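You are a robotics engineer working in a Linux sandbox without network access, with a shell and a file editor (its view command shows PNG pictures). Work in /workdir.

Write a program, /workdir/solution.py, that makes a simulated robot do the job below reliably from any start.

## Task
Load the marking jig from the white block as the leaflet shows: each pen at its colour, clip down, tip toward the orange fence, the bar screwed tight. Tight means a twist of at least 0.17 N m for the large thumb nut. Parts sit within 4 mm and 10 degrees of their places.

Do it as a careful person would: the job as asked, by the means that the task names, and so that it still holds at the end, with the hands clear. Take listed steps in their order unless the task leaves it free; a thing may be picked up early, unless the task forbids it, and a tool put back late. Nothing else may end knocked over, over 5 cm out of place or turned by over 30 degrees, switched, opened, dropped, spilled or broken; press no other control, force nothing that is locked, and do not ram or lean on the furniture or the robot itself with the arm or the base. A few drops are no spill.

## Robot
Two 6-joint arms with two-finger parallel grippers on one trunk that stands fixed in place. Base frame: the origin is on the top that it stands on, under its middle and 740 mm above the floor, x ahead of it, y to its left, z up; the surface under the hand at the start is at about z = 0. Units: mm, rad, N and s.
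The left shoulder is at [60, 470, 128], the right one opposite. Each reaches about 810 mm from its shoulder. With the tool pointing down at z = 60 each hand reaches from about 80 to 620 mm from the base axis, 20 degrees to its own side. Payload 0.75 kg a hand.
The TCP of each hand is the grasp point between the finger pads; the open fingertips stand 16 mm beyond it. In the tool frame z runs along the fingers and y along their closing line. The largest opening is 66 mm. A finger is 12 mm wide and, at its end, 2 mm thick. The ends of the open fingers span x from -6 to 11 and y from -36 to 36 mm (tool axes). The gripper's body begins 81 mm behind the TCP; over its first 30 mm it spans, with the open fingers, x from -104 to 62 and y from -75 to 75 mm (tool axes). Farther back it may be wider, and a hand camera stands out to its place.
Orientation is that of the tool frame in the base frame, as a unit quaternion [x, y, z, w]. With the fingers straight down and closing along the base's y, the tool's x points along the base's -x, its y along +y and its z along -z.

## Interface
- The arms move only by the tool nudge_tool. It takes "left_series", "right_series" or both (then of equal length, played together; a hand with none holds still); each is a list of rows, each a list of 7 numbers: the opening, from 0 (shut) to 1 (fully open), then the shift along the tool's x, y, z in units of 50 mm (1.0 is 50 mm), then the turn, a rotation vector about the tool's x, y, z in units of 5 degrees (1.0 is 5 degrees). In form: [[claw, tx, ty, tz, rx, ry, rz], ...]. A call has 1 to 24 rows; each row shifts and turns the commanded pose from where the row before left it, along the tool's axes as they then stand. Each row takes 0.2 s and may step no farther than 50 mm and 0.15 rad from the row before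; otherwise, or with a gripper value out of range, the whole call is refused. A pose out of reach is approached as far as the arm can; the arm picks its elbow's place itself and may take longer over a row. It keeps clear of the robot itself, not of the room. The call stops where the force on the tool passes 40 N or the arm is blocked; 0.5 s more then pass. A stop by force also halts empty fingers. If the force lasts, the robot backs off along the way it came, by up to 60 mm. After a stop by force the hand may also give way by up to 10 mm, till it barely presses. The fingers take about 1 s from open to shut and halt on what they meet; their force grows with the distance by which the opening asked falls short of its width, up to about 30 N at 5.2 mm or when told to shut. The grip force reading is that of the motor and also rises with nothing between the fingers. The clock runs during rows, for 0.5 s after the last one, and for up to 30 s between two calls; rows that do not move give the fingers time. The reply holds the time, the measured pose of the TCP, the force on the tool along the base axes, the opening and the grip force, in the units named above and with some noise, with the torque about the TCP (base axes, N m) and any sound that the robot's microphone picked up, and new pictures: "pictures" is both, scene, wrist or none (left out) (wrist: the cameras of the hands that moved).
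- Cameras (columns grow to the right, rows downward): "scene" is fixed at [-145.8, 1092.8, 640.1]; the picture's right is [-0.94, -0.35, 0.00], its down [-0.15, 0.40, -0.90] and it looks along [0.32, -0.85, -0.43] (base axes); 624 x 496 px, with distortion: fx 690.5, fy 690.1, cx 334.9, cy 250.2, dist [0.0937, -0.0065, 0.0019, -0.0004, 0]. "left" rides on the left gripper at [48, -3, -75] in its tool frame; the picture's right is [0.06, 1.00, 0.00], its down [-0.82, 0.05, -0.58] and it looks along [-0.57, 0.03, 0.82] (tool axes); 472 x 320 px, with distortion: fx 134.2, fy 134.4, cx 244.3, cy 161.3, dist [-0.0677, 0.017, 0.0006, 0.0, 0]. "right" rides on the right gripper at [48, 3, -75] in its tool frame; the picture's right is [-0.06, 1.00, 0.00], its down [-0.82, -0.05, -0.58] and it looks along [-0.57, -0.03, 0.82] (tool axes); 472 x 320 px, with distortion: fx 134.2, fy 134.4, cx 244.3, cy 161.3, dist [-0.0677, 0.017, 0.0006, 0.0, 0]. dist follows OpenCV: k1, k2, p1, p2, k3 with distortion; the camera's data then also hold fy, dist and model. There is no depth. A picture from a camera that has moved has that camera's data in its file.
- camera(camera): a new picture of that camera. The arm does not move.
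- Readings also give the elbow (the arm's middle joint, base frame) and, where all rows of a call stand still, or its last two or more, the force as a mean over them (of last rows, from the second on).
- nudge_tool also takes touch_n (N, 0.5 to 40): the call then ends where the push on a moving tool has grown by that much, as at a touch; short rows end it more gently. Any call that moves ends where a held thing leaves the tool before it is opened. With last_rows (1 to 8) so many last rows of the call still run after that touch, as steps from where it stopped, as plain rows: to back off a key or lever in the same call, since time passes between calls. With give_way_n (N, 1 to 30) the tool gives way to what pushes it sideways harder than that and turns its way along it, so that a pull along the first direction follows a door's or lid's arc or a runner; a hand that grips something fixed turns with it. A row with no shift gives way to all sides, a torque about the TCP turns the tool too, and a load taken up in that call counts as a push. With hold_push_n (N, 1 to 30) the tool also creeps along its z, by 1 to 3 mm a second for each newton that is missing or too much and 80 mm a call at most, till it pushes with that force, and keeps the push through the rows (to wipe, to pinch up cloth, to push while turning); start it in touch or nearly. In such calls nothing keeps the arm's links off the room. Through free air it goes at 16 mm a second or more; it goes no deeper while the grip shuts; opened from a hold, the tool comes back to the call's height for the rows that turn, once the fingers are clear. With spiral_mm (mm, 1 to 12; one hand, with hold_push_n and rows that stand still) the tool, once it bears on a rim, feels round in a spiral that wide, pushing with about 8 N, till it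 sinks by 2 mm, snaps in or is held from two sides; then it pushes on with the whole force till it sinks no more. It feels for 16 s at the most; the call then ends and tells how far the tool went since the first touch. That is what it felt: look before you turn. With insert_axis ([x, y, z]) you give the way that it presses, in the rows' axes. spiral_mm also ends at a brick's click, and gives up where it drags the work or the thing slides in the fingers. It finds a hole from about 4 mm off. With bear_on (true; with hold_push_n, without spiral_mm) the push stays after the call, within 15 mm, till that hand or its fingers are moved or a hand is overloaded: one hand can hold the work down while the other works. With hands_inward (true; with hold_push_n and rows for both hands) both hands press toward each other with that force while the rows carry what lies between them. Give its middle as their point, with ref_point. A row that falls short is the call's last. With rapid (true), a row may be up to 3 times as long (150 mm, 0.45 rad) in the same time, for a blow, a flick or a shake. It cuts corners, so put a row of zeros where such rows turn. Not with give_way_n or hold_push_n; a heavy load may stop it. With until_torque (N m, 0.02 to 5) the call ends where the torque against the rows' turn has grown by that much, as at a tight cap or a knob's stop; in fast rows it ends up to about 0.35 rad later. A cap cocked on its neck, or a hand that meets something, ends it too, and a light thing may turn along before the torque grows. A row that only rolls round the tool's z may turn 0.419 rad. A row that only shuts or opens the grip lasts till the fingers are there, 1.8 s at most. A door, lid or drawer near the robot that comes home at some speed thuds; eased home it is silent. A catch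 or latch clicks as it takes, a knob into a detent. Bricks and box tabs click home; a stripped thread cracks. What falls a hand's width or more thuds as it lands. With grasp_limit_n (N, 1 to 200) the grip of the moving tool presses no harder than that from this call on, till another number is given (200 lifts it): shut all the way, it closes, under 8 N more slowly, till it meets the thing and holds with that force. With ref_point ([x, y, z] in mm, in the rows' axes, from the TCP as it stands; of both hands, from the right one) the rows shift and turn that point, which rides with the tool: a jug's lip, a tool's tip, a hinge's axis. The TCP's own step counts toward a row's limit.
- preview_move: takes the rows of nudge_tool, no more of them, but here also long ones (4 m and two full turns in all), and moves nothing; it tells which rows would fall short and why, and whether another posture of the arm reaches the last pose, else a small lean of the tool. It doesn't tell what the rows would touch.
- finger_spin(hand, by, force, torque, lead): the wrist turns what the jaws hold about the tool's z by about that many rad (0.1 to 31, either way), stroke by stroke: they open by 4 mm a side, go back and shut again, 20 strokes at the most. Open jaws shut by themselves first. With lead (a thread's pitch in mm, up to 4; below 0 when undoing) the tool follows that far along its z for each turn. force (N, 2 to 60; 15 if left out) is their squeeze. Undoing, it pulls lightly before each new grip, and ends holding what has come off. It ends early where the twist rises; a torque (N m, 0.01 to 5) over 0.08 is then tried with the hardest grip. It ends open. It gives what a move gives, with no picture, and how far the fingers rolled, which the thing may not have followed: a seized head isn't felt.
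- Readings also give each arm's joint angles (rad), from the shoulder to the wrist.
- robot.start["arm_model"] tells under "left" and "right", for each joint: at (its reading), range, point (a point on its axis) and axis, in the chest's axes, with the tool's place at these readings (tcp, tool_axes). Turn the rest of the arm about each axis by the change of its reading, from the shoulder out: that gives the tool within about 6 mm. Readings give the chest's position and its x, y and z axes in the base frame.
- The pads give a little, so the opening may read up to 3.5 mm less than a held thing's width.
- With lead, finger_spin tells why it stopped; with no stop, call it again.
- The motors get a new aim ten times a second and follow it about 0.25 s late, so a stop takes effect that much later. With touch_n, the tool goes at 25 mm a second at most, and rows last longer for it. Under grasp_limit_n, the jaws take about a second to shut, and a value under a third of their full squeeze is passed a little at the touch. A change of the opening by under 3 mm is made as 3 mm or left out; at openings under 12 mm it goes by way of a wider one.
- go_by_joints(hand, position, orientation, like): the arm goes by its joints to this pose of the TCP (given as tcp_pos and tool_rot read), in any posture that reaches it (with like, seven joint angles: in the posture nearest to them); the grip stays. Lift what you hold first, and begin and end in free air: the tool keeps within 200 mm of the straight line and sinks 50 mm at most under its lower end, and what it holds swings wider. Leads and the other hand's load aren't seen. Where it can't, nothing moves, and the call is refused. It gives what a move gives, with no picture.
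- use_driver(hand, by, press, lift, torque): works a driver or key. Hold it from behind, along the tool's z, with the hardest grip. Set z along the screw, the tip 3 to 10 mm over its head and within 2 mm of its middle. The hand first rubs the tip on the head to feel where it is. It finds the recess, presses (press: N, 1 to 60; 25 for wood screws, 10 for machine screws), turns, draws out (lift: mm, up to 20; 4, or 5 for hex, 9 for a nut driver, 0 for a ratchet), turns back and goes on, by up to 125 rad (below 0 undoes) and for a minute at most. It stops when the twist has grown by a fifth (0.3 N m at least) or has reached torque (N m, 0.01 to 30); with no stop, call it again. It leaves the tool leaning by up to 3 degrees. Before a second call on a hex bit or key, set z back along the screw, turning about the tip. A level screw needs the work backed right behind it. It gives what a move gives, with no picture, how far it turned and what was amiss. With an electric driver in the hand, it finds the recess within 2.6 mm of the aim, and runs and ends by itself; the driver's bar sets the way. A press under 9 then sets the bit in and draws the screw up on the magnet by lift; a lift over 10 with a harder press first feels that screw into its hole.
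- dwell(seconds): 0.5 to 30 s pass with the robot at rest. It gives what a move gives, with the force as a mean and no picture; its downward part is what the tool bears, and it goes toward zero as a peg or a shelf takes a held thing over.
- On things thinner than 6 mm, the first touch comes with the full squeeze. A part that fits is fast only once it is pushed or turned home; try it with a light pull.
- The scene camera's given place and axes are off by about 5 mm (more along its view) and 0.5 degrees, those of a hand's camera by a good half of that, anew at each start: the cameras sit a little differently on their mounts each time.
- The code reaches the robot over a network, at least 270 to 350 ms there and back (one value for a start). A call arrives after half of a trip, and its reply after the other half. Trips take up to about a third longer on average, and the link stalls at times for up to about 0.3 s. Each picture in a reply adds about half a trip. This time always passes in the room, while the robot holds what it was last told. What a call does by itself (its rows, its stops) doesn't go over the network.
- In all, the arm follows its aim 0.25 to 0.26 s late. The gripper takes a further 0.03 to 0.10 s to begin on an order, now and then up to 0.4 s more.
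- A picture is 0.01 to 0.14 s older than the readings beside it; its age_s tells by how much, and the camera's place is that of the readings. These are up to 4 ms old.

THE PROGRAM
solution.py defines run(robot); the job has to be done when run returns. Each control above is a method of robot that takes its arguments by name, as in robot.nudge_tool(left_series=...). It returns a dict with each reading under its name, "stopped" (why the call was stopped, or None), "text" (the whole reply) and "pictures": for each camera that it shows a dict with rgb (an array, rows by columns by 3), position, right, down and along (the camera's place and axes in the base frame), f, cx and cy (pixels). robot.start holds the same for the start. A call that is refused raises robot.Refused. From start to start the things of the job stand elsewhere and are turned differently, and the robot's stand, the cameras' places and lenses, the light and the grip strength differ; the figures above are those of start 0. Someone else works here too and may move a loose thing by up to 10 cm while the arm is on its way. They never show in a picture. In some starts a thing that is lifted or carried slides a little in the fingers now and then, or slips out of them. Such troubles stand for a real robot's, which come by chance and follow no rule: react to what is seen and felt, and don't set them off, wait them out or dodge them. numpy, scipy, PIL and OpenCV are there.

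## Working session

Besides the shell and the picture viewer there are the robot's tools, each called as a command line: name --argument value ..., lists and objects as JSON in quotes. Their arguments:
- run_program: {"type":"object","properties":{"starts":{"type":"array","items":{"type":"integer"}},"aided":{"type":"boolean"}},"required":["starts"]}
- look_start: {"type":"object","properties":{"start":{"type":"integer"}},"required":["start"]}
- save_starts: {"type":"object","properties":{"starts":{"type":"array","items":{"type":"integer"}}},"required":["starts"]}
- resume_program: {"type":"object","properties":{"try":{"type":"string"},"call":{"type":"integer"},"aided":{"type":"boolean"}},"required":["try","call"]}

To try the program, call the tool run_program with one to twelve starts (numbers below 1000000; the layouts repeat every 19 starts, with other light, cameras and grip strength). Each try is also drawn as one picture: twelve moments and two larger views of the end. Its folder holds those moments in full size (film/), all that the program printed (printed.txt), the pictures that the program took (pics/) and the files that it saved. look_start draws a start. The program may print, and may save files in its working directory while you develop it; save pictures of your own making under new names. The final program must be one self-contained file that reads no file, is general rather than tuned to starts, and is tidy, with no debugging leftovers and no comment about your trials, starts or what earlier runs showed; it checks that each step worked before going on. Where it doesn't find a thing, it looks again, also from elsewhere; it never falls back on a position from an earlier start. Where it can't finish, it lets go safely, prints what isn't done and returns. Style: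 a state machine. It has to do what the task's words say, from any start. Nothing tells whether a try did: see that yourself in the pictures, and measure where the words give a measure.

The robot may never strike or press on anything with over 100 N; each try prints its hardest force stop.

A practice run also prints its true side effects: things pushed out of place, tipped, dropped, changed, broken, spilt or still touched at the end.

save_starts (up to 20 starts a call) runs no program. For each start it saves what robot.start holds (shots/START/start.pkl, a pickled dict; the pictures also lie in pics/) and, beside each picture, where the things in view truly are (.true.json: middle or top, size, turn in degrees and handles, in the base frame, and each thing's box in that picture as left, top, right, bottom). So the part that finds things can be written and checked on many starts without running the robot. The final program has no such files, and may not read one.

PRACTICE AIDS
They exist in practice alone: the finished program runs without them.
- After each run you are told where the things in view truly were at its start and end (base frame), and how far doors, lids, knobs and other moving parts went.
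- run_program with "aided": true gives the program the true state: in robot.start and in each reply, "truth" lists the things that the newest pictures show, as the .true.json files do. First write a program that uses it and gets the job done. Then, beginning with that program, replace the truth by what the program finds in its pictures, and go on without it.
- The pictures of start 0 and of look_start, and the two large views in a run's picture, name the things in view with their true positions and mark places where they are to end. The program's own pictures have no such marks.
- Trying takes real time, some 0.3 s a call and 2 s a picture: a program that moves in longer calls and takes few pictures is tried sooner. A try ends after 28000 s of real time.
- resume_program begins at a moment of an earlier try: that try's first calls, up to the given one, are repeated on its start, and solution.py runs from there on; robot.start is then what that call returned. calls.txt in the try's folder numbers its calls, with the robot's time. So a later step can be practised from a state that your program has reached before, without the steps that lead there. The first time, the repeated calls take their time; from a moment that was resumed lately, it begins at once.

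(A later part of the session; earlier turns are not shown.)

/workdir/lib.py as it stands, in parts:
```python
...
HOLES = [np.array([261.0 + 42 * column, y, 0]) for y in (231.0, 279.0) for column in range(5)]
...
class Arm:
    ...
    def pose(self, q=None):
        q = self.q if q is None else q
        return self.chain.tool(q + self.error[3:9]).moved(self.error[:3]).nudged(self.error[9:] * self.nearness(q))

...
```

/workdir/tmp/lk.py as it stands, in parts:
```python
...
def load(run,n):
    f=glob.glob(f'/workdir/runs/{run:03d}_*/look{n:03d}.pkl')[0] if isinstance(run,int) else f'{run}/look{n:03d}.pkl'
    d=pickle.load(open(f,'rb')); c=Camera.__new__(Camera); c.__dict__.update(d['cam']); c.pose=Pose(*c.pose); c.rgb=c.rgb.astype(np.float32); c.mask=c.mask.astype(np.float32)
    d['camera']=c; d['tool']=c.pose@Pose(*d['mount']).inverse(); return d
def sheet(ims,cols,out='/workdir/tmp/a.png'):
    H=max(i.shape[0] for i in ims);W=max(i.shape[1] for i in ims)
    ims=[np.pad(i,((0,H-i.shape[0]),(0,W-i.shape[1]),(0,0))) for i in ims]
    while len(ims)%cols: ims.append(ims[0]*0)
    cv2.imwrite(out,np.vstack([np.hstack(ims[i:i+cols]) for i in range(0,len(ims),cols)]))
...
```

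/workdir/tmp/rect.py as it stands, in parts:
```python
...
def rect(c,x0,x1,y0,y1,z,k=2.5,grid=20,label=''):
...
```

```bash
cd /workdir && cat src/c_arm.py
```

```text
# ----------------------------------------------------------------------------- the arms

JOINT_POINTS = np.array([[0, 0, 0], [0, 0, 0], [59.55, 0, 300], [59.55, 0, 500], [59.55, 0, 600], [59.55, 0, 705]])
STRETCHED_TCP = np.array([59.55, 0, 799.8])
MOVING_JOINTS = [0, 1, 3, 4, 5, 6]
JOINT_LOW = np.array([-3.03, -1.79, 0.06, -3.03, -1.81, -3.03])
JOINT_HIGH = np.array([3.03, 1.2, 3.08, 3.03, 2.18, 3.03])
FULL_OPENING = 66.0
CAMERA_MOUNTS = {"left": Pose((47.58, -2.75, -74.49), turn((-0.4898, -0.4612, 1.4597))),
                 "right": Pose((47.62, 2.89, -75.85), turn((-0.469, -0.4977, 1.5746)))}
# One finger in the tool frame, y counted from its pad: sharp edges of its outline, and all that it hides.
FINGER_EDGES = [((9.91, 2.65, 11.54), (16.99, 20.87, -26.44), 14), ((1.07, -0.01, 15.98), (6.99, 0.16, 16.45), 3),
                ((-22.83, 6.05, -43.39), (-2.13, 0.27, 12.54), 20), ((25.36, 17.45, -43.83), (25.66, 22.73, -43.68), 4)]
FINGER_OUTLINE = np.array([(-0.9, 0, 15.8), (9, 0.2, 16.6), (18.4, 24.5, -34), (26, 25.4, -43.6), (26, 26, -50),
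                           (22, 27, -57), (20, 28, -69), (0, 28, -85), (-25, 0, -85), (-25.3, 3, -58), (-25.3, 6.7, -50)])


def lattice(corners, gap=12.0):
    """Points about `gap` apart on all lines between these corners."""
    corners = np.asarray(corners, float)
    points = np.vstack([np.linspace(a, b, int(np.linalg.norm(a - b) / gap) + 2)
                        for i, a in enumerate(corners) for b in corners[:i]])
    return points[np.unique((points / (0.6 * gap)).round(), axis=0, return_index=True)[1]]


def block_points(xs, ys, zs):
    return lattice([(x, y, z) for x in xs for y in ys for z in zs], 20)


FINGER_POINTS = np.vstack([lattice([(-1, 0, 16), (9, 0, 16), (9, 2, 16), (-1, 2, 16), (18, 25, -34), (-20, 22, -36)], 7),
                           block_points((-25, 26), (5, 27), (-43, -70))])
HAND_POINTS = np.vstack([block_points((-25, 25), (-75, 75), (-72, -105)), block_points((46, 66), (-12, 12), (-74, -94)),
                         block_points((-108, -50), (-21, 21), (-95, -138)), block_points((-30, 30), (-30, 30), (-110, -225))])
POLE = [post(0, 0, 53, (0, 52), "black"), post(0, 0, 43, (52, 115), "black"),
        Prism([25 * heading(k * np.pi / 4) + Z * 100 for k in range(8)], np.array([-200, 0, 600]), "black")]


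class Chain:
    """Kinematics of one arm in the base frame."""

    def __init__(self, side):
        self.sign = -1 if side == "left" else 1
        self.shoulder = np.array([60, -470 * self.sign, 128.0])
        self.axes = np.array([Z * self.sign, Y, Y, Z * self.sign, Y, Z * self.sign])

    def links(self, q):
        """Pose of the tool, and a point on each joint's axis with that axis."""
        link, points, axes = Pose(self.shoulder), [], []
        for axis, point, angle in zip(self.axes, JOINT_POINTS, q):
            points.append(link.outer(point))
            axes.append(link.R @ axis)
            rotation = turn(axis * angle)
            link = link @ Pose(point - rotation @ point, rotation)
        return link @ Pose(STRETCHED_TCP), np.array(points), np.array(axes)

    def tool(self, q):
        return self.links(q)[0]

    def jacobian(self, q):
        tool, points, axes = self.links(q)
        return np.vstack([np.cross(axes, tool.p - points).T, axes.T])

    def joints(self, tool):
        """Joint angles for this pose, with the elbow up and the wrist bent down; None if it is too far."""
        wrist = tool.outer((0, 0, -199.8)) - self.shoulder
        upper, kink = np.hypot(59.55, 300), np.arctan2(59.55, 300)
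        bend = (wrist @ wrist - upper ** 2 - 300 ** 2) / (600 * upper)
        if abs(bend) > 0.995:
            return None
        bend, bearing = np.arccos(bend), np.arctan2(wrist[1], wrist[0])
        lift = (np.arctan2(np.hypot(*wrist[:2]), wrist[2]) - kink
                - np.arctan2(300 * np.sin(bend), upper + 300 * np.cos(bend)))
        forearm = turn(Z * bearing) @ turn(Y * (lift + bend + kink))
        a, b, c = Rotation.from_matrix(forearm.T @ tool.R).as_euler("ZYZ")
        return np.array([self.sign * bearing, lift, bend + kink, self.sign * a, b, self.sign * c])


def joint_gap(a, b):
    """Roughly how far the hand moves between two sets of joint angles."""
    return np.linalg.norm((a - b) * (450, 450, 400, 200, 220, 100))


def find_way(start, goal, clear, lifts):
    """Corners of a clear way in joint space: from either end grows a tree, first straight up, then at random."""
    chance = np.random.default_rng(0)
    low = np.maximum(np.minimum(start, goal) - (0.2, 0.6, 0.6, 0.3, 0.4, 0.1), JOINT_LOW)
    high = np.minimum(np.maximum(start, goal) + (0.2, 0.1, 0.1, 0.3, 0.4, 0.1), JOINT_HIGH)
    trees = [[start]], [[goal]]
    way = [start, goal] if clear(start, goal) else None
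    for k in range(1200):
        if way:
            break
        own, other, seeds = trees[k % 2], trees[1 - k % 2], lifts[k % 2]
        wish = seeds[k // 2] if k // 2 < len(seeds) and seeds[k // 2] is not None else chance.uniform(low, high)
        branch = min(own, key=lambda path: joint_gap(path[-1], wish))
        node = branch[-1] + (wish - branch[-1]) * min(1, 150 / joint_gap(branch[-1], wish))
        if clear(branch[-1], node):
            own.append(branch + [node])
            back = min(other, key=lambda path: joint_gap(path[-1], node))
            if clear(node, back[-1]):
                way = (own[-1] + back[::-1])[::1 - 2 * (k % 2)]
    for _ in range(2 if way and len(way) > 2 else 0):
        rest, way = [way[0]] + [q for a, b in zip(way, way[1:]) for q in ((a + b) / 2, b)], []
        while rest:
            far = next((k for k in range(len(rest) - 1, 0, -1) if clear(way[0], rest[k])), 0) if way else 0
            way, rest = [rest[far]] + way, rest[far + 1:]
    return way


class Arm:
    """An arm that learns from its camera where it truly is, and from its readings how it trails its aim."""

    STRAY = spread(0.9, 0.25)       # what fixed joint offsets leave unexplained

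    def __init__(self, robot, side, station):
        self.robot, self.side, self.station, self.chain = robot, side, station, Chain(side)
        self.note(robot.start)
        self.aim = self.q.copy()
        self.opening = self.width
        self.mount = CAMERA_MOUNTS[side]
        # Shift of the base, offsets of the six joints, and the stray of the tool near the last picture.
        self.error = np.zeros(15)
        self.error_cov = np.diag(np.r_[150, 150, 3, 0.3, [0.05] * 5, [0] * 6] ** 2)
        self.error_cov[9:, 9:] = self.STRAY
        self.seen_at = self.q.copy()
        self.friction = np.array([[-0.0025, -0.085, -0.013, -0.003, -0.008, -0.003],
                                  [0.0025, 0.0, 0.005, 0.003, 0.003, 0.003]])
        self.direction = np.zeros(6)
        self.load = []              # outline of what the fingers hold, as prisms in the tool frame

    def note(self, reply):
        self.q = np.array(reply[self.side + "_joint angles"])[MOVING_JOINTS]
        read = Pose(reply[self.side + "_tcp_pos"], Rotation.from_quat(reply[self.side + "_tool_rot"]).as_matrix())
        jacobian = self.chain.jacobian(self.q)[:3]
        self.q += np.linalg.solve(jacobian.T @ jacobian + 300 ** 2 * np.eye(6),
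                                  jacobian.T @ (read.p - self.chain.tool(self.q).p))
        self.width = reply[self.side + "_gripper_width"]
        self.grip_force = reply[self.side + "_grasp_force"]
        self.reply = reply

    # ---- where the tool truly is

    def nearness(self, q):
        return np.exp(-np.linalg.norm(q - self.seen_at) / 1.2)

    def pose(self, q=None):
        q = self.q if q is None else q
        return self.chain.tool(q + self.error[3:9]).moved(self.error[:3]).nudged(self.error[9:] * self.nearness(q))

    def solve(self, pose):
        """The joint readings at which the tool truly has this pose; None if there are none."""
        stray = np.zeros(6)
        for _ in range(3):
            q = self.chain.joints(pose.nudged(-stray).moved(-self.error[:3]))
            if q is None:
                return None
            q = q - self.error[3:9]
            stray = self.error[9:] * self.nearness(q)
        return q if (q > JOINT_LOW).all() and (q < JOINT_HIGH).all() else None

    def picture(self):
        """A new picture, posed in the tool frame, with the fingers masked."""
        reply = self.robot.camera(camera=self.side)
        camera = Camera(reply["pictures"][self.side]).at(self.mount)
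        return camera

    def masked(self, camera):
        camera = camera.at(self.mount)
        for side in (1, -1):
            camera.hide((FINGER_OUTLINE + Y * self.width / 2) * (1, side, 1))
        camera.hide([(0, -90, -69), (0, 90, -69), (0, 90, -110), (0, -90, -110)])
        return camera

    def fit_mount(self, camera):
        """Finds where the camera sits on the hand from the outline of the fingers."""
        points, directions = [], []
        for start, end, count in FINGER_EDGES:
            for side in (1, -1):
                points += list((np.linspace(start, end, count) + Y * self.width / 2) * (1, side, 1))
                directions += [np.subtract(start, end) * (side, 1, side)] * count
        points, directions = np.array(points), np.array(directions)
        camera, match = locate_camera(camera.at(CAMERA_MOUNTS[self.side]),
                                      lambda seen, _: Edges(seen, points, directions, np.ones_like(points)),
                                      spread(2.5, 0.25), 30)
        self.mount = camera.pose
        return match

    def sensitivity(self):
        """How the camera's pose changes with each part of the error."""
        lever = np.eye(6)
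        lever[:3, 3:] = np.cross(np.eye(3), self.pose().R @ self.mount.p).T
        return lever @ np.hstack([np.eye(6)[:, :3], self.chain.jacobian(self.q + self.error[3:9]), np.eye(6)])

    def forget(self):
        """Lets the stray fade by how far the arm has gone since the last picture."""
        fade = np.r_[np.ones(9), np.full(6, 0.95 * self.nearness(self.q))]
        self.error, self.error_cov = self.error * fade, self.error_cov * np.outer(fade, fade)
        self.error_cov[9:, 9:] += (1 - fade[-1] ** 2) * self.STRAY
        self.seen_at = self.q.copy()

    def learn(self, camera, cov):
        """Iterated Kalman update of the error from a located camera."""
        before = self.error.copy()
        for _ in range(4):
            slopes = self.sensitivity()
            gain = self.error_cov @ slopes.T @ np.linalg.inv(slopes @ self.error_cov @ slopes.T + cov)
            self.error = before + gain @ (camera.pose.minus(self.pose() @ self.mount) + slopes @ (self.error - before))
        self.error_cov = self.error_cov - gain @ slopes @ self.error_cov

    def look(self, camera=None, first=False):
        """Takes a picture, corrects the arm by the station in it, and returns it posed in the station frame."""
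        camera = self.masked(camera or self.picture())
        plain = camera.mask
        for prism in self.load:
            pixels = camera.project(prism.corners).astype(np.float32)
            camera.hide(prism.corners[cv2.convexHull(pixels, returnPoints=False)[:, 0]])
        self.forget()
        camera = camera.at(self.pose() @ self.mount)
        if first:
            located, match = self.station.find(camera)
        else:
            slopes = self.sensitivity()
            located, match = self.station.locate(camera, 3 * slopes @ self.error_cov @ slopes.T + spread(0.5, 0.15), 16)
        self.located = match.count >= 50 and match.good >= 0.5
        trace(self, camera, located, match)
        if self.located:
            self.learn(located, 2 * match.cov + spread(0.12, 0.03))
        camera = camera.at(self.pose() @ self.mount)
        camera.mask = plain
        return camera

    # ---- moving

    def trail(self, q, direction):
        """How far the aim must lead each joint that moves in this direction."""
        reach = np.hypot(*(self.chain.tool(q).outer((0, 0, -100)) - self.chain.shoulder)[:2]) / 1000
        scale = np.array([1, reach, 1, 1, 1, 1])
        return np.where(direction > 0, self.friction[1], np.where(direction < 0, self.friction[0], 0)) * scale, scale

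    def rows(self, aims, opening):
        """Rows of nudge_tool that lead the aim through these joint angles."""
        rows, last = [], self.chain.tool(self.aim)
        for aim in aims:
            pose = self.chain.tool(aim)
            step = (last.inverse() @ pose).minus(Pose(np.zeros(3)))
            rows.append([min(opening / FULL_OPENING, 1), *(step[:3] / 50), *(step[3:] / (5 * DEG))])
            last = pose
        return [[float(value) for value in row] for row in rows]

    def strides(self, a, b):
        """How many rows it takes from one aim to the next."""
        step = self.chain.tool(b).minus(self.chain.tool(a))
        return int(max(np.linalg.norm(step[:3]) / 46, np.linalg.norm(step[3:]) / 0.14)) + 1

    def send(self, aims, **options):
        """Runs the aims; tells whether they ran to their end."""
        aims = [q for a, b in zip([self.aim] + aims, aims) for q in np.linspace(a, b, self.strides(a, b) + 1)[1:]]
        for first in range(0, len(aims), 24):
            part = aims[first:first + 24]
            self.note(self.robot.nudge_tool(**{self.side + "_series": self.rows(part, self.opening)}, **options))
            self.aim = part[-1].copy()
            trace_move(self, part)
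            if self.reply["stopped"]:
                self.aim = self.q.copy()
                return False
        return True

    def lead(self, path):
        """The aims that take the joints along a path, each leading by the friction that it meets."""
        aims, last, lead = [], self.q, self.aim - self.q
        for q in path:
            moving = np.abs(q - last) > 0.0004
            self.direction = np.where(moving, np.sign(q - last), self.direction)
            lead = np.where(moving, self.trail(q, self.direction)[0], lead)
            aims.append(q + lead)
            last = q
        return aims

    def paced(self, corners, pace):
        """Joint angles row by row along straight lines in joint space, easing in and out."""
        fine = np.vstack([corners[0]] + [np.linspace(a, b, 9)[1:] for a, b in zip(corners, corners[1:])])
        poses = [self.chain.tool(q) for q in fine]
        steps = np.array([b.minus(a) for a, b in zip(poses, poses[1:])])
        cost = np.max([np.linalg.norm(steps[:, :3], axis=1) / pace, np.abs(np.diff(fine, axis=0)).max(1) / 0.15,
                       np.linalg.norm(steps[:, 3:], axis=1) / 0.125], axis=0)
        cost = np.r_[0, np.cumsum(cost + 1e-9)]
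        count = int(np.ceil(cost[-1])) + 2
        speed = np.minimum(np.minimum(np.arange(count) + 1, np.arange(count, 0, -1)), 2.5)
        marks = np.cumsum(speed) / speed.sum() * cost[-1]
        return np.array([np.interp(marks, cost, joint) for joint in fine.T]).T

    def reach(self, pose):
        q = self.solve(pose)
        if q is None:
            raise Trouble(f"the {self.side} hand cannot reach {pose.p.round()}")
        return q

    def travel(self, corners, pace=30, **options):
        """Goes through these joint angles and learns the friction from where it comes to rest."""
        path = self.paced([self.q] + list(corners), pace)
        aims = self.lead(path)
        if not self.send(aims + aims[-1:], **options):
            return False
        scale = self.trail(self.q, self.direction)[1]
        telling = (path[-1] - path[max(len(path) - 6, 0)]) * self.direction > 0.012
        for j in np.flatnonzero(telling & (np.abs(self.q - path[-1]) < 0.03)):
            row = int(self.direction[j] > 0)
            self.friction[row, j] += 0.15 * ((self.aim[j] - self.q[j]) / scale[j] - self.friction[row, j])
        return True

    def outline(self, opening=None):
        """Points on the hand and its load in the tool frame."""
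        finger = FINGER_POINTS + Y * (max(self.opening, self.width) if opening is None else opening) / 2
        return np.vstack([finger, finger * (1, -1, 1), HAND_POINTS] + [lattice(p.corners[::2], 8) for p in self.load])

    def obstacles(self):
        base = Pose(self.error[:3])
        return Solids(self.station.obstacles() + [p.placed(base) for p in POLE])

    def swing(self, pose, pace=40):
        """Goes to this pose by the joints, on a way that keeps the hand and its load clear."""
        goal, obstacles, points = self.reach(pose), self.obstacles(), self.outline()
        ends = [self.pose().outer(points), pose.outer(points)]
        spare = [np.minimum(obstacles.clearance(end), 4) - 1 for end in ends]

        def clear(a, b):
            for q in np.linspace(a, b, int(joint_gap(a, b) / 14) + 2)[::-1]:
                there = self.pose(q).outer(points)
                needed = np.min([room + 0.15 * np.linalg.norm(there - end, axis=1) for room, end in zip(spare, ends)], 0)
                if (obstacles.clearance(there) < np.minimum(needed, 22)).any():
                    return False
            return True

        lifts = [[self.solve(end.moved(Z * rise)) for rise in (20, 45, 80, 120)] for end in (self.pose(), pose)]
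        way = find_way(self.q, goal, clear, lifts)
        if way is None:
            raise Trouble(f"the {self.side} hand finds no clear way to {pose.p.round()}")
        return self.travel(way[1:], pace)

    def slide(self, pose, pace=15, **options):
        """Goes to this pose in a straight line."""
        start = self.pose()
        step = pose.minus(start)
        count = int(np.linalg.norm(step * (1, 1, 1, 150, 150, 150)) / 25) + 1
        return self.travel([self.reach(start.nudged(step * (k + 1) / count)) for k in range(count)], pace, **options)

    def settle(self, pose, within=(1.0, 1.0, 1.5), tries=6):
        """Nudges the tool until it is within these distances of the pose along the station's axes."""
        goal = self.reach(pose)
        for _ in range(tries):
            miss = pose.minus(self.pose())
            if (np.abs(miss[:3]) < within).all() and np.linalg.norm(miss[3:]) < 1.5 * DEG:
                return True
            weights = np.r_[1 / np.array(within), np.full(3, 1 / (1.5 * DEG))]
            slopes = self.chain.jacobian(self.q) * weights[:, None]
            step = np.linalg.solve(slopes.T @ slopes + np.eye(6) / 0.03 ** 2, slopes.T @ (miss * weights))
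            needed = np.linalg.norm(slopes * step, axis=0) > 0.35
            direction = np.where(needed, np.sign(step), self.direction)
            fresh = self.q + step + self.trail(goal, direction)[0]
            pushed = np.where(direction > 0, np.maximum(fresh, self.aim + 0.5 * step), np.minimum(fresh, self.aim + 0.5 * step))
            aim = np.where(needed, pushed, self.aim)
            self.direction = direction
            self.send([aim, aim])
            trace_settle(self, pose, miss)
        return False

    def wake(self):
        """Rises a little by go_by_joints, which makes the aim known."""
        self.aim = self.q - (0, 0.04, 0, 0, 0, 0)
        tool = self.chain.tool(self.aim)
        self.note(self.robot.go_by_joints(hand=self.side, position=tool.p.tolist(), like=np.insert(self.aim, 2, 0).tolist(),
                                          orientation=Rotation.from_matrix(tool.R).as_quat().tolist()))

    def grip(self, opening, **options):
        self.opening = opening
        self.send([self.aim] * 2, **options)
        return self.width
```

```bash
cd /workdir && cat src/dev.py src/x0.py src/x2.py src/x4.py src/x6.py tmp/lk.py tmp/rect.py
```

```text
import pickle, time
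np.set_printoptions(precision=2, suppress=True, linewidth=200)
LOG = []
COUNT = [0]
def overlay(camera, match=None, k=3):
    im = np.clip(camera.rgb * (0.75 + 0.25 * camera.mask[..., None]), 0, 255).astype(np.uint8)
    im = cv2.resize(im, None, fx=k, fy=k, interpolation=cv2.INTER_CUBIC)
    if match is not None and hasattr(match, "edges"):
        for p, ok in zip(match.edges.pixels, match.fits):
            cv2.circle(im, tuple((((p + .5) * k - .5) * 16).round().astype(int)), 16, (0, 255, 0) if ok else (255, 0, 255), -1, cv2.LINE_AA, 4)
    return im[..., ::-1]
def slim(camera):
    c = copy.copy(camera); c.rgb = camera.rgb.astype(np.uint8); c.mask = camera.mask.astype(np.uint8)
    d = dict(c.__dict__); d["pose"] = (c.pose.p, c.pose.R); return d
def trace(arm, camera, located, match):
    COUNT[0] += 1
    d = located.pose.minus(camera.pose)
    tool = (located.pose @ arm.mount.inverse()).minus(camera.pose @ arm.mount.inverse())
    print(f"look {COUNT[0]} {arm.side} t={arm.reply['t']:.0f} n={match.count} good={match.good:.2f} tool {tool[:3]} {tool[3:]/DEG} sd {np.sqrt(np.diag(match.cov))[:3]}")
    pickle.dump(dict(cam=slim(located), side=arm.side, q=arm.q, width=arm.width, mount=(arm.mount.p, arm.mount.R), truth=arm.reply.get("truth"),
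                     strip=arm.station.strip, stock=arm.station.stock, loaded=arm.station.loaded), open(f"look{COUNT[0]:03d}.pkl", "wb"))
def trace_settle(arm, pose, miss):
    m = pose.minus(arm.pose())
    print("   settle", miss[:3], "->", m[:3], m[3:] / DEG)
MOVES = []
def trace_move(arm, aims):
    r = arm.reply
    MOVES.append(dict(side=arm.side, aims=np.array(aims), q=arm.q.copy(), dir=arm.direction.copy(), t=r["t"], F=r[arm.side + "_ft_force"], T=r[arm.side + "_torque"], stopped=r["stopped"], load=bool(arm.load), w=arm.width))
    with open("moves.pkl", "ab") as f: pickle.dump(MOVES[-1], f)
class Timed:
    def __init__(self, robot):
        self.robot, self.start, self.spent, self.t0 = robot, robot.start, {}, time.time()
    def __getattr__(self, name):
        def call(**k):
            t = time.time()
            try: return getattr(self.robot, name)(**k)
            finally:
                e = self.spent.setdefault(name, [0, 0]); e[0] += 1; e[1] += time.time() - t
        return call
    def report(self):
        print("wall", round(time.time() - self.t0), "cpu", round(time.process_time()), {k: (v[0], round(v[1])) for k, v in self.spent.items()})


DOWN = Pose.from_axes((0, 0, 0), -X, -Z).R
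BETA = 30 * DEG
def side_grip(roll):
    g = Pose.from_axes((0, 0, 0), (-np.sin(BETA), 0, np.cos(BETA)), (np.cos(BETA), 0, np.sin(BETA)))
    return g.moved((3.5, 0, 10) + 6 * g.R[:, 2]) @ Pose((0, 0, 0), turn(Z * roll))
def truth(arm, name, near, show=True):
    ts = [t for t in arm.last_truth or [] if t["name"] == name]
    if not ts: return None
    t = min(ts, key=lambda t: np.linalg.norm(np.array(t["centre"]) - near - OFFSET))
    if show: print("      truth", {k: v for k, v in t.items() if k not in ("box", "name", "size")})
    return t
def picture(self):
    reply = self.robot.camera(camera=self.side)
    self.last_truth = reply.get("truth")
    return Camera(reply["pictures"][self.side])
Arm.picture = picture
OFFSET = np.zeros(3)
def state(a, tag, pose=None):
    print(tag, "t", a.reply["t"], "miss", None if pose is None else pose.minus(a.pose()) / [1, 1, 1, DEG, DEG, DEG], "lag", ((a.aim - a.q) * 1000).round(), "w", a.width, a.grip_force, a.reply[a.side + "_ft_force"], a.reply["stopped"])
def begin(robot):
    S = Station()
    L, R = Arm(robot, "left", S), Arm(robot, "right", S)
    for a in (R, L):
        a.fit_mount(Camera(robot.start["pictures"][a.side]))
        a.wake()
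    R.travel([R.reach(Pose((330, -260, 300), DOWN))])
    L.travel([L.reach(Pose((340, 150, 310), DOWN))])
    L.look(first=True); R.look(first=True)
    OFFSET[:2] = (-(L.error[:2] + R.error[:2]) / 100).round() * 50
    print("offset", OFFSET)
    S.strip = ['blue']*3+['red']*2+['green']*2+['black','grey','grey']
    S.stock = dict(enumerate(['red','blue','black','blue','green','blue','green','grey','red','grey']))
    return S, L, R
IDS = {308.1: 0, 321.2: 1, 313.2: 2, 301.8: 3, 390.1: 4, 367.6: 5, 268.7: 6, 331.2: 7, 297.3: 8, 380.7: 9, 295.7: 10, 370.7: 11, 330.3: 12, 275.2: 13, 286.2: 14, 327.7: 15, 310.2: 16, 322.3: 17, 272.6: 18}
def which(robot):
    return IDS[min(IDS, key=lambda x: abs(x - robot.start["left_tcp_pos"][0]))]
def margin(arm, poses):
    qs = [arm.solve(p) for p in poses]
    if any(q is None for q in qs): return -1
    qs = np.array(qs)
    return min((qs - JOINT_LOW).min(), (JOINT_HIGH - qs).min(), qs[:, 2].min() - 0.5, qs[:, 4].min() - 0.3)
def slant(G, a, beta=BETA):
    a = unit(a)
    t = Pose.from_axes((0, 0, 0), a * np.cos(beta) + Z * np.sin(beta), a * np.sin(beta) - Z * np.cos(beta))
    return Pose(G - t.R @ (3.5, 0, 10), t.R)
def pens(robot, n):
    S, L, R = begin(robot)
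    R.swing(Pose((250, -330, 300), DOWN))
    YAW = [-6, 8, 5, 20, -18, -14, 12, -9, 0, 16]
    OFFS = dict(zip([0, 1, 2, 3, 4, 5, 6, 9, 8, 7], {3: [15, -15, 20, -20, 25, -25, 32, 15, -15, 8], 5: [-20, 20, -25, 25, -32, 40, -12, -20, 20, 0]}.get(n, [0] * 10)))
    free, jobs = dict(S.stock), []
    for slot in OFFS:
        hole = next(h for h in free if free[h] == S.strip[slot]); del free[hole]
        for roll in np.array([0, 5, 10, 15, 20]) * DEG:
            place = lying(slot) @ side_grip(roll).inverse()
            if margin(L, [place, place.moved(Z * 50)]) > 0.08: break
        best = []
        for way in (np.array([270, 280, 260]) if hole >= 5 else np.array([90, 80, 70, 60])) * DEG:
            g = standing(hole, way) @ side_grip(0).inverse()
            best.append((min(margin(L, [g, g.moved(Z * 55), g.moved(-g.R[:, 2] * 40)]), 0.12), -len(best), way))
        way = max(best)[2]
        clip = np.arctan2(*(standing(hole, way) @ side_grip(0).inverse() @ side_grip(roll)).R[1::-1, 0])
        print("job", slot, hole, roll / DEG, way / DEG, clip / DEG, np.array(best)[:, 0])
        jobs.append((slot, hole, roll, clip))
    rng = np.random.default_rng(1)
    for slot, hole, roll, goal in sorted(jobs, key=lambda j: j[1]):
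        print("== turn", hole)
        clip = (180 + YAW[hole]) * DEG
        err = rng.uniform(-12, 12) * DEG
        def top(clip, z): return Pose.from_axes(HOLES[hole] + Z * z - 1.5 * heading(clip), heading(clip), -Z)
        L.opening = 24
        L.swing(top(np.pi, 168).moved(X * 45)); L.look()
        L.slide(top(np.pi, 170)); L.look()
        L.slide(top(np.pi, 120), pace=8); L.look()
        L.slide(top(clip + err, 137), pace=8); 
        L.look()
        L.grip(0, grasp_limit_n=12)
        end = top(goal + OFFS[slot] * DEG + err, 137)
        L.slide(end); state(L, "turned", end)
        L.grip(22); L.look(); truth(L, "thick pen", HOLES[hole] + Z * 76); print("   wanted", wrap(goal + OFFS[slot] * DEG - np.pi) / DEG)
        L.slide(end.moved(Z * 41)); state(L, "up", end.moved(Z * 41))
    for slot, hole, roll, goal in jobs:
        print("== load", slot, "off", OFFS[slot])
        G = side_grip(roll)
        grasp = standing(hole, goal) @ G.inverse()
        before = grasp.moved(-grasp.R[:, 2] * 35)
        L.opening = 26
        L.swing(before); state(L, "before", before); L.look()
        L.slide(grasp, pace=8); state(L, "at", grasp)
        L.settle(grasp, (1.2, 1.2, 2))
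        L.grip(0, grasp_limit_n=200); state(L, "grip", grasp); L.look(); truth(L, "thick pen", HOLES[hole] + Z * 76)
        L.load = [p.placed(G) for p in pen_shape(S.stock.pop(hole))]
        here = L.pose()
        L.slide(here.moved(Z * 55), pace=10); state(L, "lifted", here.moved(Z * 55))
        place = lying(slot) @ G.inverse()
        L.swing(place.moved(Z * 30)); state(L, "over", place.moved(Z * 30)); L.look()
        L.slide(place.moved(Z * 12), pace=5); state(L, "near", place.moved(Z * 12))
        L.settle(place.moved(Z * 12), (0.8, 1.5, 3)); L.look(); truth(L, "thick pen", lying(slot).p)
        L.slide(place, pace=4); state(L, "placed", place); L.look(); truth(L, "thick pen", lying(slot).p)
        L.grip(18); state(L, "open", place); L.load = []
        S.loaded.add(slot)
        L.slide(place.moved(Z * 40)); L.look(); truth(L, "thick pen", lying(slot).p)
    L.swing(Pose((310, 60, 150), DOWN)); L.look()
    print(L.friction, L.error)
def nuts(robot, n):
    S, L, R = begin(robot)
    bar = truth(R, "clamp bar", np.zeros(3)) or truth(L, "clamp bar", np.zeros(3))
    B = np.array(bar["centre"]) - OFFSET; along = heading(wrap(bar["yaw"] * DEG - np.pi / 2, np.pi) + np.pi / 2)
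    R.swing(Pose((300, -300, 250), DOWN))
    hold = slant(B + Z * 3.5, -along)
    L.opening = 36
    L.swing(hold.moved(Z * 35)); L.look()
    L.slide(hold, pace=6); L.settle(hold)
    L.grip(0); L.look()
    here = L.pose()
    L.slide(here.moved(Z * 60), pace=8)
    put = slant(np.array([347.1, 0, 43.5]), -Y)
    L.slide(put.moved(Z * 45)); L.look()
    L.slide(put.moved(Z * 30), pace=4); L.settle(put.moved(Z * 30), (0.6, 0.6, 1.5)); L.look(); truth(L, "clamp bar", B)
    L.slide(put, pace=4); state(L, "down", put)
    L.grip(30); L.slide(L.pose().moved(Z * 50)); L.look(); truth(L, "clamp bar", B)
    L.swing(Pose((260, 300, 300), DOWN))
    R.swing(Pose((300, -180, 260), DOWN)); R.look()
    N = np.array(truth(R, "large thumb nut", np.array([300, -200, 0]))["centre"]) - OFFSET
    R.opening = 45
    at = Pose((N[0], N[1], 19), DOWN)
    R.swing(at.moved(Z * 40)); R.look()
    R.slide(at, pace=6); R.settle(at); state(R, "at", at); R.look()
    R.grip(0, grasp_limit_n=200); state(R, "grip", at); R.look()
    R.slide(at.moved(Z * 90)); R.look(); truth(R, "large thumb nut", N)
    on = Pose(STUDS["right"] + Z * (58 + 19), DOWN)
    R.slide(on.moved(Z * 30)); R.look()
    R.slide(on.moved(Z * 6), pace=4); R.settle(on.moved(Z * 6), (0.6, 0.6, 1.5)); state(R, "over", on); R.look(); truth(R, "large thumb nut", on.p)
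    R.slide(on.moved(Z * -4), pace=3); state(R, "on", on); R.look(); truth(R, "large thumb nut", on.p)
    for k in range(8):
        r = robot.finger_spin(hand="right", by=6.3 if k < 2 else 31, force=15, torque=0.25, lead=1.0)
        R.note(r); R.aim = R.q.copy(); print(r["text"][:900], {k: v for k, v in r.items() if k not in ("text", "truth", "pictures") and not k.startswith(("left", "chest"))}); state(R, "spun", on); print(R.q)
        R.look(); truth(R, "large thumb nut", on.p)
        if r["stopped"]: break
    R.opening = 45
    R.slide(R.pose().moved(Z * 50)); R.look()
def run(robot):
    n = which(robot); robot = Timed(robot)
    try:
        pens(robot) if n in (3, 5) else nuts(robot, n)
    finally:
        robot.report()
def run(robot):
    n = which(robot); robot = Timed(robot)
    try:
        pens(robot, n)
    finally:
        robot.report()
        print("\n" * 3 + "." * 1500)
import sys; sys.path.insert(0,'/workdir')
from lib import *
import glob
def load(run,n):
    f=glob.glob(f'/workdir/runs/{run:03d}_*/look{n:03d}.pkl')[0] if isinstance(run,int) else f'{run}/look{n:03d}.pkl'
    d=pickle.load(open(f,'rb')); c=Camera.__new__(Camera); c.__dict__.update(d['cam']); c.pose=Pose(*c.pose); c.rgb=c.rgb.astype(np.float32); c.mask=c.mask.astype(np.float32)
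    d['camera']=c; d['tool']=c.pose@Pose(*d['mount']).inverse(); return d
def sheet(ims,cols,out='/workdir/tmp/a.png'):
    H=max(i.shape[0] for i in ims);W=max(i.shape[1] for i in ims)
    ims=[np.pad(i,((0,H-i.shape[0]),(0,W-i.shape[1]),(0,0))) for i in ims]
    while len(ims)%cols: ims.append(ims[0]*0)
    cv2.imwrite(out,np.vstack([np.hstack(ims[i:i+cols]) for i in range(0,len(ims),cols)]))
def crop(c,x0,y0,x1,y1,k,label=''):
    im=cv2.resize(c.rgb[y0:y1,x0:x1].astype(np.uint8),None,fx=k,fy=k,interpolation=cv2.INTER_CUBIC)[...,::-1].copy()
    cv2.putText(im,str(label),(4,14),0,0.5,(0,200,255),1); return im
if __name__=='__main__':
    run=int(sys.argv[1]); x0,y0,x1,y1=map(int,sys.argv[2].split(',')); k=float(sys.argv[3]); cols=int(sys.argv[4])
    sheet([crop(load(run,int(n))['camera'],x0,y0,x1,y1,k,n) for n in sys.argv[5:]],cols)
import sys; sys.path.insert(0,'/workdir/tmp')
from lk import *
def rect(c,x0,x1,y0,y1,z,k=2.5,grid=20,label=''):
    xs=np.arange(x1,x0,-1/k); ys=np.arange(y1,y0,-1/k)
    P=np.stack(np.meshgrid(xs,ys,[float(z)],indexing='ij'),-1)[:,:,0]
    col,vis=c.read(c.project(P)); im=np.clip(col*(0.6+0.4*vis[...,None]),0,255).astype(np.uint8)[...,::-1].copy()
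    for x in range(int(np.ceil(x0/grid))*grid,x1,grid):
        cv2.putText(im,str(x),(0,int((x1-x)*k)+4),0,0.35,(0,0,255),1)
        for y in range(int(np.ceil(y0/grid))*grid,y1,grid): cv2.circle(im,(int((y1-y)*k),int((x1-x)*k)),1,(0,0,255),-1)
    for y in range(int(np.ceil(y0/grid))*grid,y1,grid*2): cv2.putText(im,str(y),(int((y1-y)*k)-12,10),0,0.35,(0,0,255),1)
    cv2.putText(im,str(label),(30,28),0,0.5,(255,0,0),1)
    return im
```

View /workdir/start0/pics/000_scene.png

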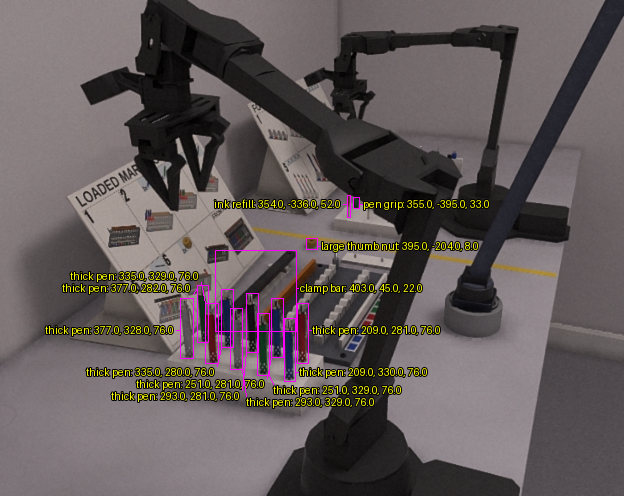

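```bash
cd /workdir && cat shots/0/pics/*scene.true.json | head -c 5000; ls shots/0/pics; cat runs/012_start3/printed.txt | head -60
```

```text
{"time_s": 0.0, "things": [{"name": "thick pen", "centre": [251.0, 281.0, 76.0], "size": [16.0, 12.0, 140.0], "yaw": 8.0, "tilt": 0, "foot_top_z": [6.0, 146.0], "box": [271, 298, 283, 357]}, {"name": "thick pen", "centre": [209.0, 330.0, 76.0], "size": [16.0, 12.0, 140.0], "yaw": -14.0, "tilt": 0, "foot_top_z": [6.0, 146.0], "box": [284, 318, 295, 381]}, {"name": "thick pen", "centre": [335.0, 280.0, 76.0], "size": [16.0, 12.0, 140.0], "yaw": 20.0, "tilt": 0, "foot_top_z": [6.0, 146.0], "box": [221, 289, 233, 347]}, {"name": "thick pen", "centre": [335.0, 329.0, 76.0], "size": [16.0, 12.0, 140.0], "yaw": 0.0, "tilt": 0, "foot_top_z": [6.0, 146.0], "box": [205, 303, 218, 363]}, {"name": "thick pen", "centre": [209.0, 281.0, 76.0], "size": [16.0, 12.0, 140.0], "yaw": -6.0, "tilt": 0, "foot_top_z": [6.0, 146.0], "box": [297, 303, 308, 363]}, {"name": "thick pen", "centre": [251.0, 329.0, 76.0], "size": [16.0, 12.0, 140.0], "yaw": 12.0, "tilt": 0, "foot_top_z": [6.0, 146.0], "box": [257, 313, 269, 375]}, {"name": "thick pen", "centre": [377.0, 282.0, 76.0], "size": [16.0, 12.0, 140.0], "yaw": -18.0, "tilt": 0, "foot_top_z": [6.0, 146.0], "box": [197, 285, 208, 342]}, {"name": "thick pen", "centre": [293.0, 281.0, 76.0], "size": [16.0, 12.0, 140.0], "yaw": 5.0, "tilt": 0, "foot_top_z": [6.0, 146.0], "box": [246, 293, 258, 352]}, {"name": "thick pen", "centre": [377.0, 328.0, 76.0], "size": [16.0, 12.0, 140.0], "yaw": 16.0, "tilt": 0, "foot_top_z": [6.0, 146.0], "box": [180, 298, 193, 358]}, {"name": "thick pen", "centre": [293.0, 329.0, 76.0], "size": [16.0, 12.0, 140.0], "yaw": -9.0, "tilt": 0, "foot_top_z": [6.0, 146.0], "box": [230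, 308, 242, 369]}, {"name": "clamp bar", "centre": [403.0, 45.0, 22.0], "size": [320.0, 20.0, 12.0], "yaw": -90.0, "tilt": 0, "foot_top_z": [16.0, 28.0], "box": [215, 250, 296, 331]}, {"name": "large thumb nut", "centre": [395.0, -204.0, 8.0], "size": [25.0, 25.0, 15.0], "yaw": 79.0, "tilt": 0, "foot_top_z": [0.0, 15.0], "box": [306, 238, 317, 249]}, {"name": "large thumb nut", "centre": [155.0, -211.0, 8.0], "size": [25.0, 25.0, 15.0], "yaw": 26.0, "tilt": 0, "foot_top_z": [0.0, 15.0]}, {"name": "pen grip", "centre": [355.0, -395.0, 33.0], "size": [13.0, 15.0, 60.0], "yaw": -70.0, "tilt": 0, "foot_top_z": [3.0, 63.0], "box": [353, 197, 359, 208]}, {"name": "ink refill", "centre": [354.0, -336.0, 52.0], "size": [6.0, 6.0, 98.0], "yaw": -90.0, "tilt": 1, "foot_top_z": [3.0, 101.0], "box": [347, 195, 350, 217]}, {"name": "pen grip", "centre": [305.0, -395.0, 33.0], "size": [13.0, 15.0, 60.0], "yaw": -90.0, "tilt": 0, "foot_top_z": [3.0, 63.0]}]}000_left.json
000_left.png
000_left.true.json
000_right.json
000_right.png
000_right.true.json
000_scene.json
000_scene.png
000_scene.true.json
look 1 left t=8 n=436 good=0.84 tool [-3.65 -5.77  0.79] [-2.04 -1.88 -0.04] sd [1.58 0.86 0.49]
look 2 right t=5 n=330 good=0.87 tool [0.73 6.06 0.72] [ 0.52 -4.21 -5.74] sd [1.37 0.63 0.81]
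offset [ 0. -0.  0.]
job 0 1 0.0 70.0 70.0 [0.01 0.11 0.12 0.12]
job 1 3 0.0 70.0 70.0 [-1.    0.09  0.12  0.12]
job 2 5 0.0 270.0 -90.00000000000001 [0.12 0.12 0.12]
job 3 0 0.0 70.0 70.0 [0.03 0.11 0.12 0.12]
job 4 8 0.0 270.0 -90.00000000000001 [0.12 0.12 0.12]
job 5 4 0.0 70.0 70.0 [-1.    0.06  0.12  0.12]
job 6 6 0.0 270.0 -90.00000000000001 [0.12 0.12 0.12]
job 9 7 10.0 270.0 -100.00000000000001 [0.12 0.12 0.12]
job 8 9 5.0 270.0 -95.00000000000001 [0.12 0.12 0.12]
job 7 2 0.0 70.0 70.0 [-1.    0.11  0.12  0.12]
== turn 0
look 3 left t=18 n=703 good=0.84 tool [-0.79  0.29 -0.56] [0.13 0.07 0.12] sd [0.18 0.14 0.21]
look 4 left t=21 n=631 good=0.81 tool [ 0.56  0.14 -0.04] [-0.14  0.   -0.12] sd [0.3  0.19 0.29]
look 5 left t=25 n=652 good=0.79 tool [-0.35 -0.3  -0.36] [0.08 0.03 0.01] sd [0.19 0.11 0.2 ]
look 6 left t=28 n=607 good=0.78 tool [0.67 0.04 0.86] [-0.02 -0.03 -0.01] sd [0.22 0.13 0.24]
turned t 36.9 miss [ 0.16  0.23 -0.33 -0.03  0.32 -0.01] lag [ -2. -25.   4.   6.  -6.  -9.] w 11.0 14.9 [5.6, -4.2, 3.0] None
look 7 left t=39 n=432 good=0.74 tool [-0.56 -0.29 -0.12] [-0.03  0.08  0.01] sd [0.14 0.12 0.2 ]
      truth {'centre': [264.0, 234.0, 76.0], 'yaw': -130.0, 'tilt': 2, 'foot_top_z': [6.0, 146.0]}
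   wanted -130.0
up t 42.0 miss [ 0.34  0.78  1.25 -0.16  0.12 -0.06] lag [ -7. -31. -14.   7.   6. -11.] w 22.0 0.1 [-0.5, -0.8, -5.2] None
== turn 1
look 8 left t=47 n=590 good=0.80 tool [ 0.45 -0.14 -0.09] [-0.01  0.13  0.13] sd [0.19 0.14 0.21]
look 9 left t=51 n=716 good=0.86 tool [-0.1   0.09  0.02] [ 0.05  0.01 -0.09] sd [0.19 0.15 0.22]
look 10 left t=55 n=674 good=0.82 tool [-0.17 -0.01 -0.25] [ 0.02 -0.01 -0.03] sd [0.1  0.09 0.13]
look 11 left t=58 n=594 good=0.83 tool [0.33 0.09 0.44] [-0.09 -0.03  0.05] sd [0.17 0.15 0.18]
turned t 66.7 miss [-0.04  0.65 -3.32  0.22  0.27  0.4 ] lag [  1. -26.  -2.   2.  -5.   1.] w 11.0 13.4 [1.9, -3.4, -0.3] None
look 12 left t=68 n=521 good=0.79 tool [-0.52 -0.41 -0.06] [0.02 0.02 0.07] sd [0.16 0.09 0.18]
      truth {'centre': [304.0, 233.0, 76.0], 'yaw': -96.0, 'tilt': 0, 'foot_top_z': [6.0, 146.0]}
   wanted -95.0
up t 71.6 miss [ 0.18 -0.5  -0.06 -0.04 -0.17  0.04] lag [ -1. -33. -12.   1.  -1.   6.] w 22.0 0.1 [-1.1, -0.5, -4.0] None
== turn 2
look 13 left t=76 n=456 good=0.82 tool [ 0.1  -0.13  0.03] [ 0.13  0.04 -0.03] sd [0.23 0.17 0.24]
look 14 left t=79 n=630 good=0.81 tool [-0.07  0.31  0.08] [-0.12 -0.12 -0.01] sd [0.19 0.14 0.19]
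look 15 left t=83 n=599 good=0.84 tool [ 0.24  0.26 -0.75] [0.03 0.04 0.07] sd [0.09 0.08 0.13]
look 16 left t=86 n=596 good=0.81 tool [ 0.03 -0.27  0.76] [-0.    0.03 -0.05] sd [0.13 0.11 0.16]
turned t 94.5 miss [-0.45  0.35 -3.6   0.46  0.46  0.26] lag [  2. -27.   9.  -0.  -9.   1.] w 11.0 13.5 [4.6, -4.1, 1.6] None
look 17 left t=96 n=571 good=0.77 tool [-0.67 -0.57 -0.39] [0.02 0.01 0.02] sd [0.15 0.09 0.12]
      truth {'centre': [346.0, 233.0, 76.0], 'yaw': -102.0, 'tilt': 0, 'foot_top_z': [6.0, 146.0]}
   wanted -102.0
up t 99.7 miss [ 0.11  0.66 -0.76  0.21  0.31 -0.11] lag [ -5. -33. -13.   0.   6.  -0.] w 22.0 0.1 [-1.0, -0.3, -4.2] None
== turn 3
look 18 left t=104 n=381 good=0.77 tool [0.28 0.03 0.46] [0.1  0.07 0.01] sd [0.25 0.2  0.26]
look 19 left t=108 n=452 good=0.82 tool [-0.33 -0.16  0.17] [-0.02 -0.19 -0.1 ] sd [0.26 0.18 0.26]
look 20 left t=112 n=445 good=0.77 tool [-0.41  0.23 -0.79] [ 0.   -0.07 -0.07] sd [0.15 0.09 0.15]
look 21 left t=115 n=398 good=0.78 tool [0.45 0.13 0.31] [ 0.07 -0.04 -0.02] sd [0.16 0.13 0.13]
turned t 124.9 miss [-0.22 -0.13 -3.55  0.23  0.74 -0.13] lag [  0. -27.   5.   3.  -6.  -9.] w 11.0 13.1 [6.9, -4.6, 3.6] None
look 22 left t=127 n=483 good=0.74 tool [-0.48 -0.45 -0.04] [0.03 0.1  0.01] sd [0.16 0.1  0.15]
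      truth {'centre': [389.0, 234.0, 76.0], 'yaw': -125.0, 'tilt': 1, 'foot_top_z': [6.0, 146.0]}
   wanted -125.00000000000001
up t 130.3 miss [-0.18 -0.15  0.27  0.06  0.38  0.41] lag [ -4. -37. -17.   6.   9.   1.] w 22.0 0.3 [-0.3, -0.1, -5.1] None
== turn 4
look 23 left t=135 n=235 good=0.70 tool [0.38 0.37 0.25] [0.17 0.04 0.25] sd [0.26 0.28 0.33]
look 24 left t=138 n=373 good=0.74 tool [-0.18 -0.29  0.42] [-0.04 -0.06 -0.22] sd [0.28 0.23 0.26]
look 25 left t=142 n=373 good=0.67 tool [ 0.24 -0.07 -0.94] [0.06 0.2  0.05] sd [0.14 0.12 0.15]
look 26 left t=146 n=545 good=0.74 tool [-0.02  0.16  1.17] [-0.01 -0.11 -0.16] sd [0.15 0.13 0.2 ]
turned t 153.9 miss [ 0.88 -1.41 -3.84  0.15  0.19 -0.33] lag [  0. -26.   5.   3.  -5.  -9.] w 11.0 12.8 [6.2, -4.0, 3.8] None
look 27 left t=156 n=278 good=0.77 tool [-0.73 -0.08  0.46] [-0.06 -0.05  0.14] sd [0.29 0.19 0.38]
```

```bash
cd /workdir && cat > tmp/p1.py <<'E'
import sys; sys.path.insert(0,'/workdir/tmp')
from rect import *
ims=[]
for s in (3,5,14,2):
    for h in range(10):
        d=load(f'/workdir/runs/012_start{s}',3+5*h); c=d['camera']
        H=HOLES[h]
        ims.append(rect(c,int(H[0])-18,int(H[0])+18,int(H[1])-18,int(H[1])+18,134,4,100,f'{s}/{h}'))
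        if s==3: print(h,(c.pose.p-H).round(1))
sheet(ims,10)
E
python3 tmp/p1.py
```

```text
0 [ -2.8  -1.  244.6]
1 [ -3.   -1.3 247.2]
2 [ -3.8  -2.3 247.7]
3 [ -3.3  -1.7 247.2]
4 [ -2.6  -1.7 246. ]
5 [ -2.5  -1.5 245.7]
6 [ -3.9  -1.2 247.4]
7 [ -3.6  -1.6 247.6]
8 [ -1.5  -1.7 245.7]
9 [ -2.4  -2.8 246.1]
```

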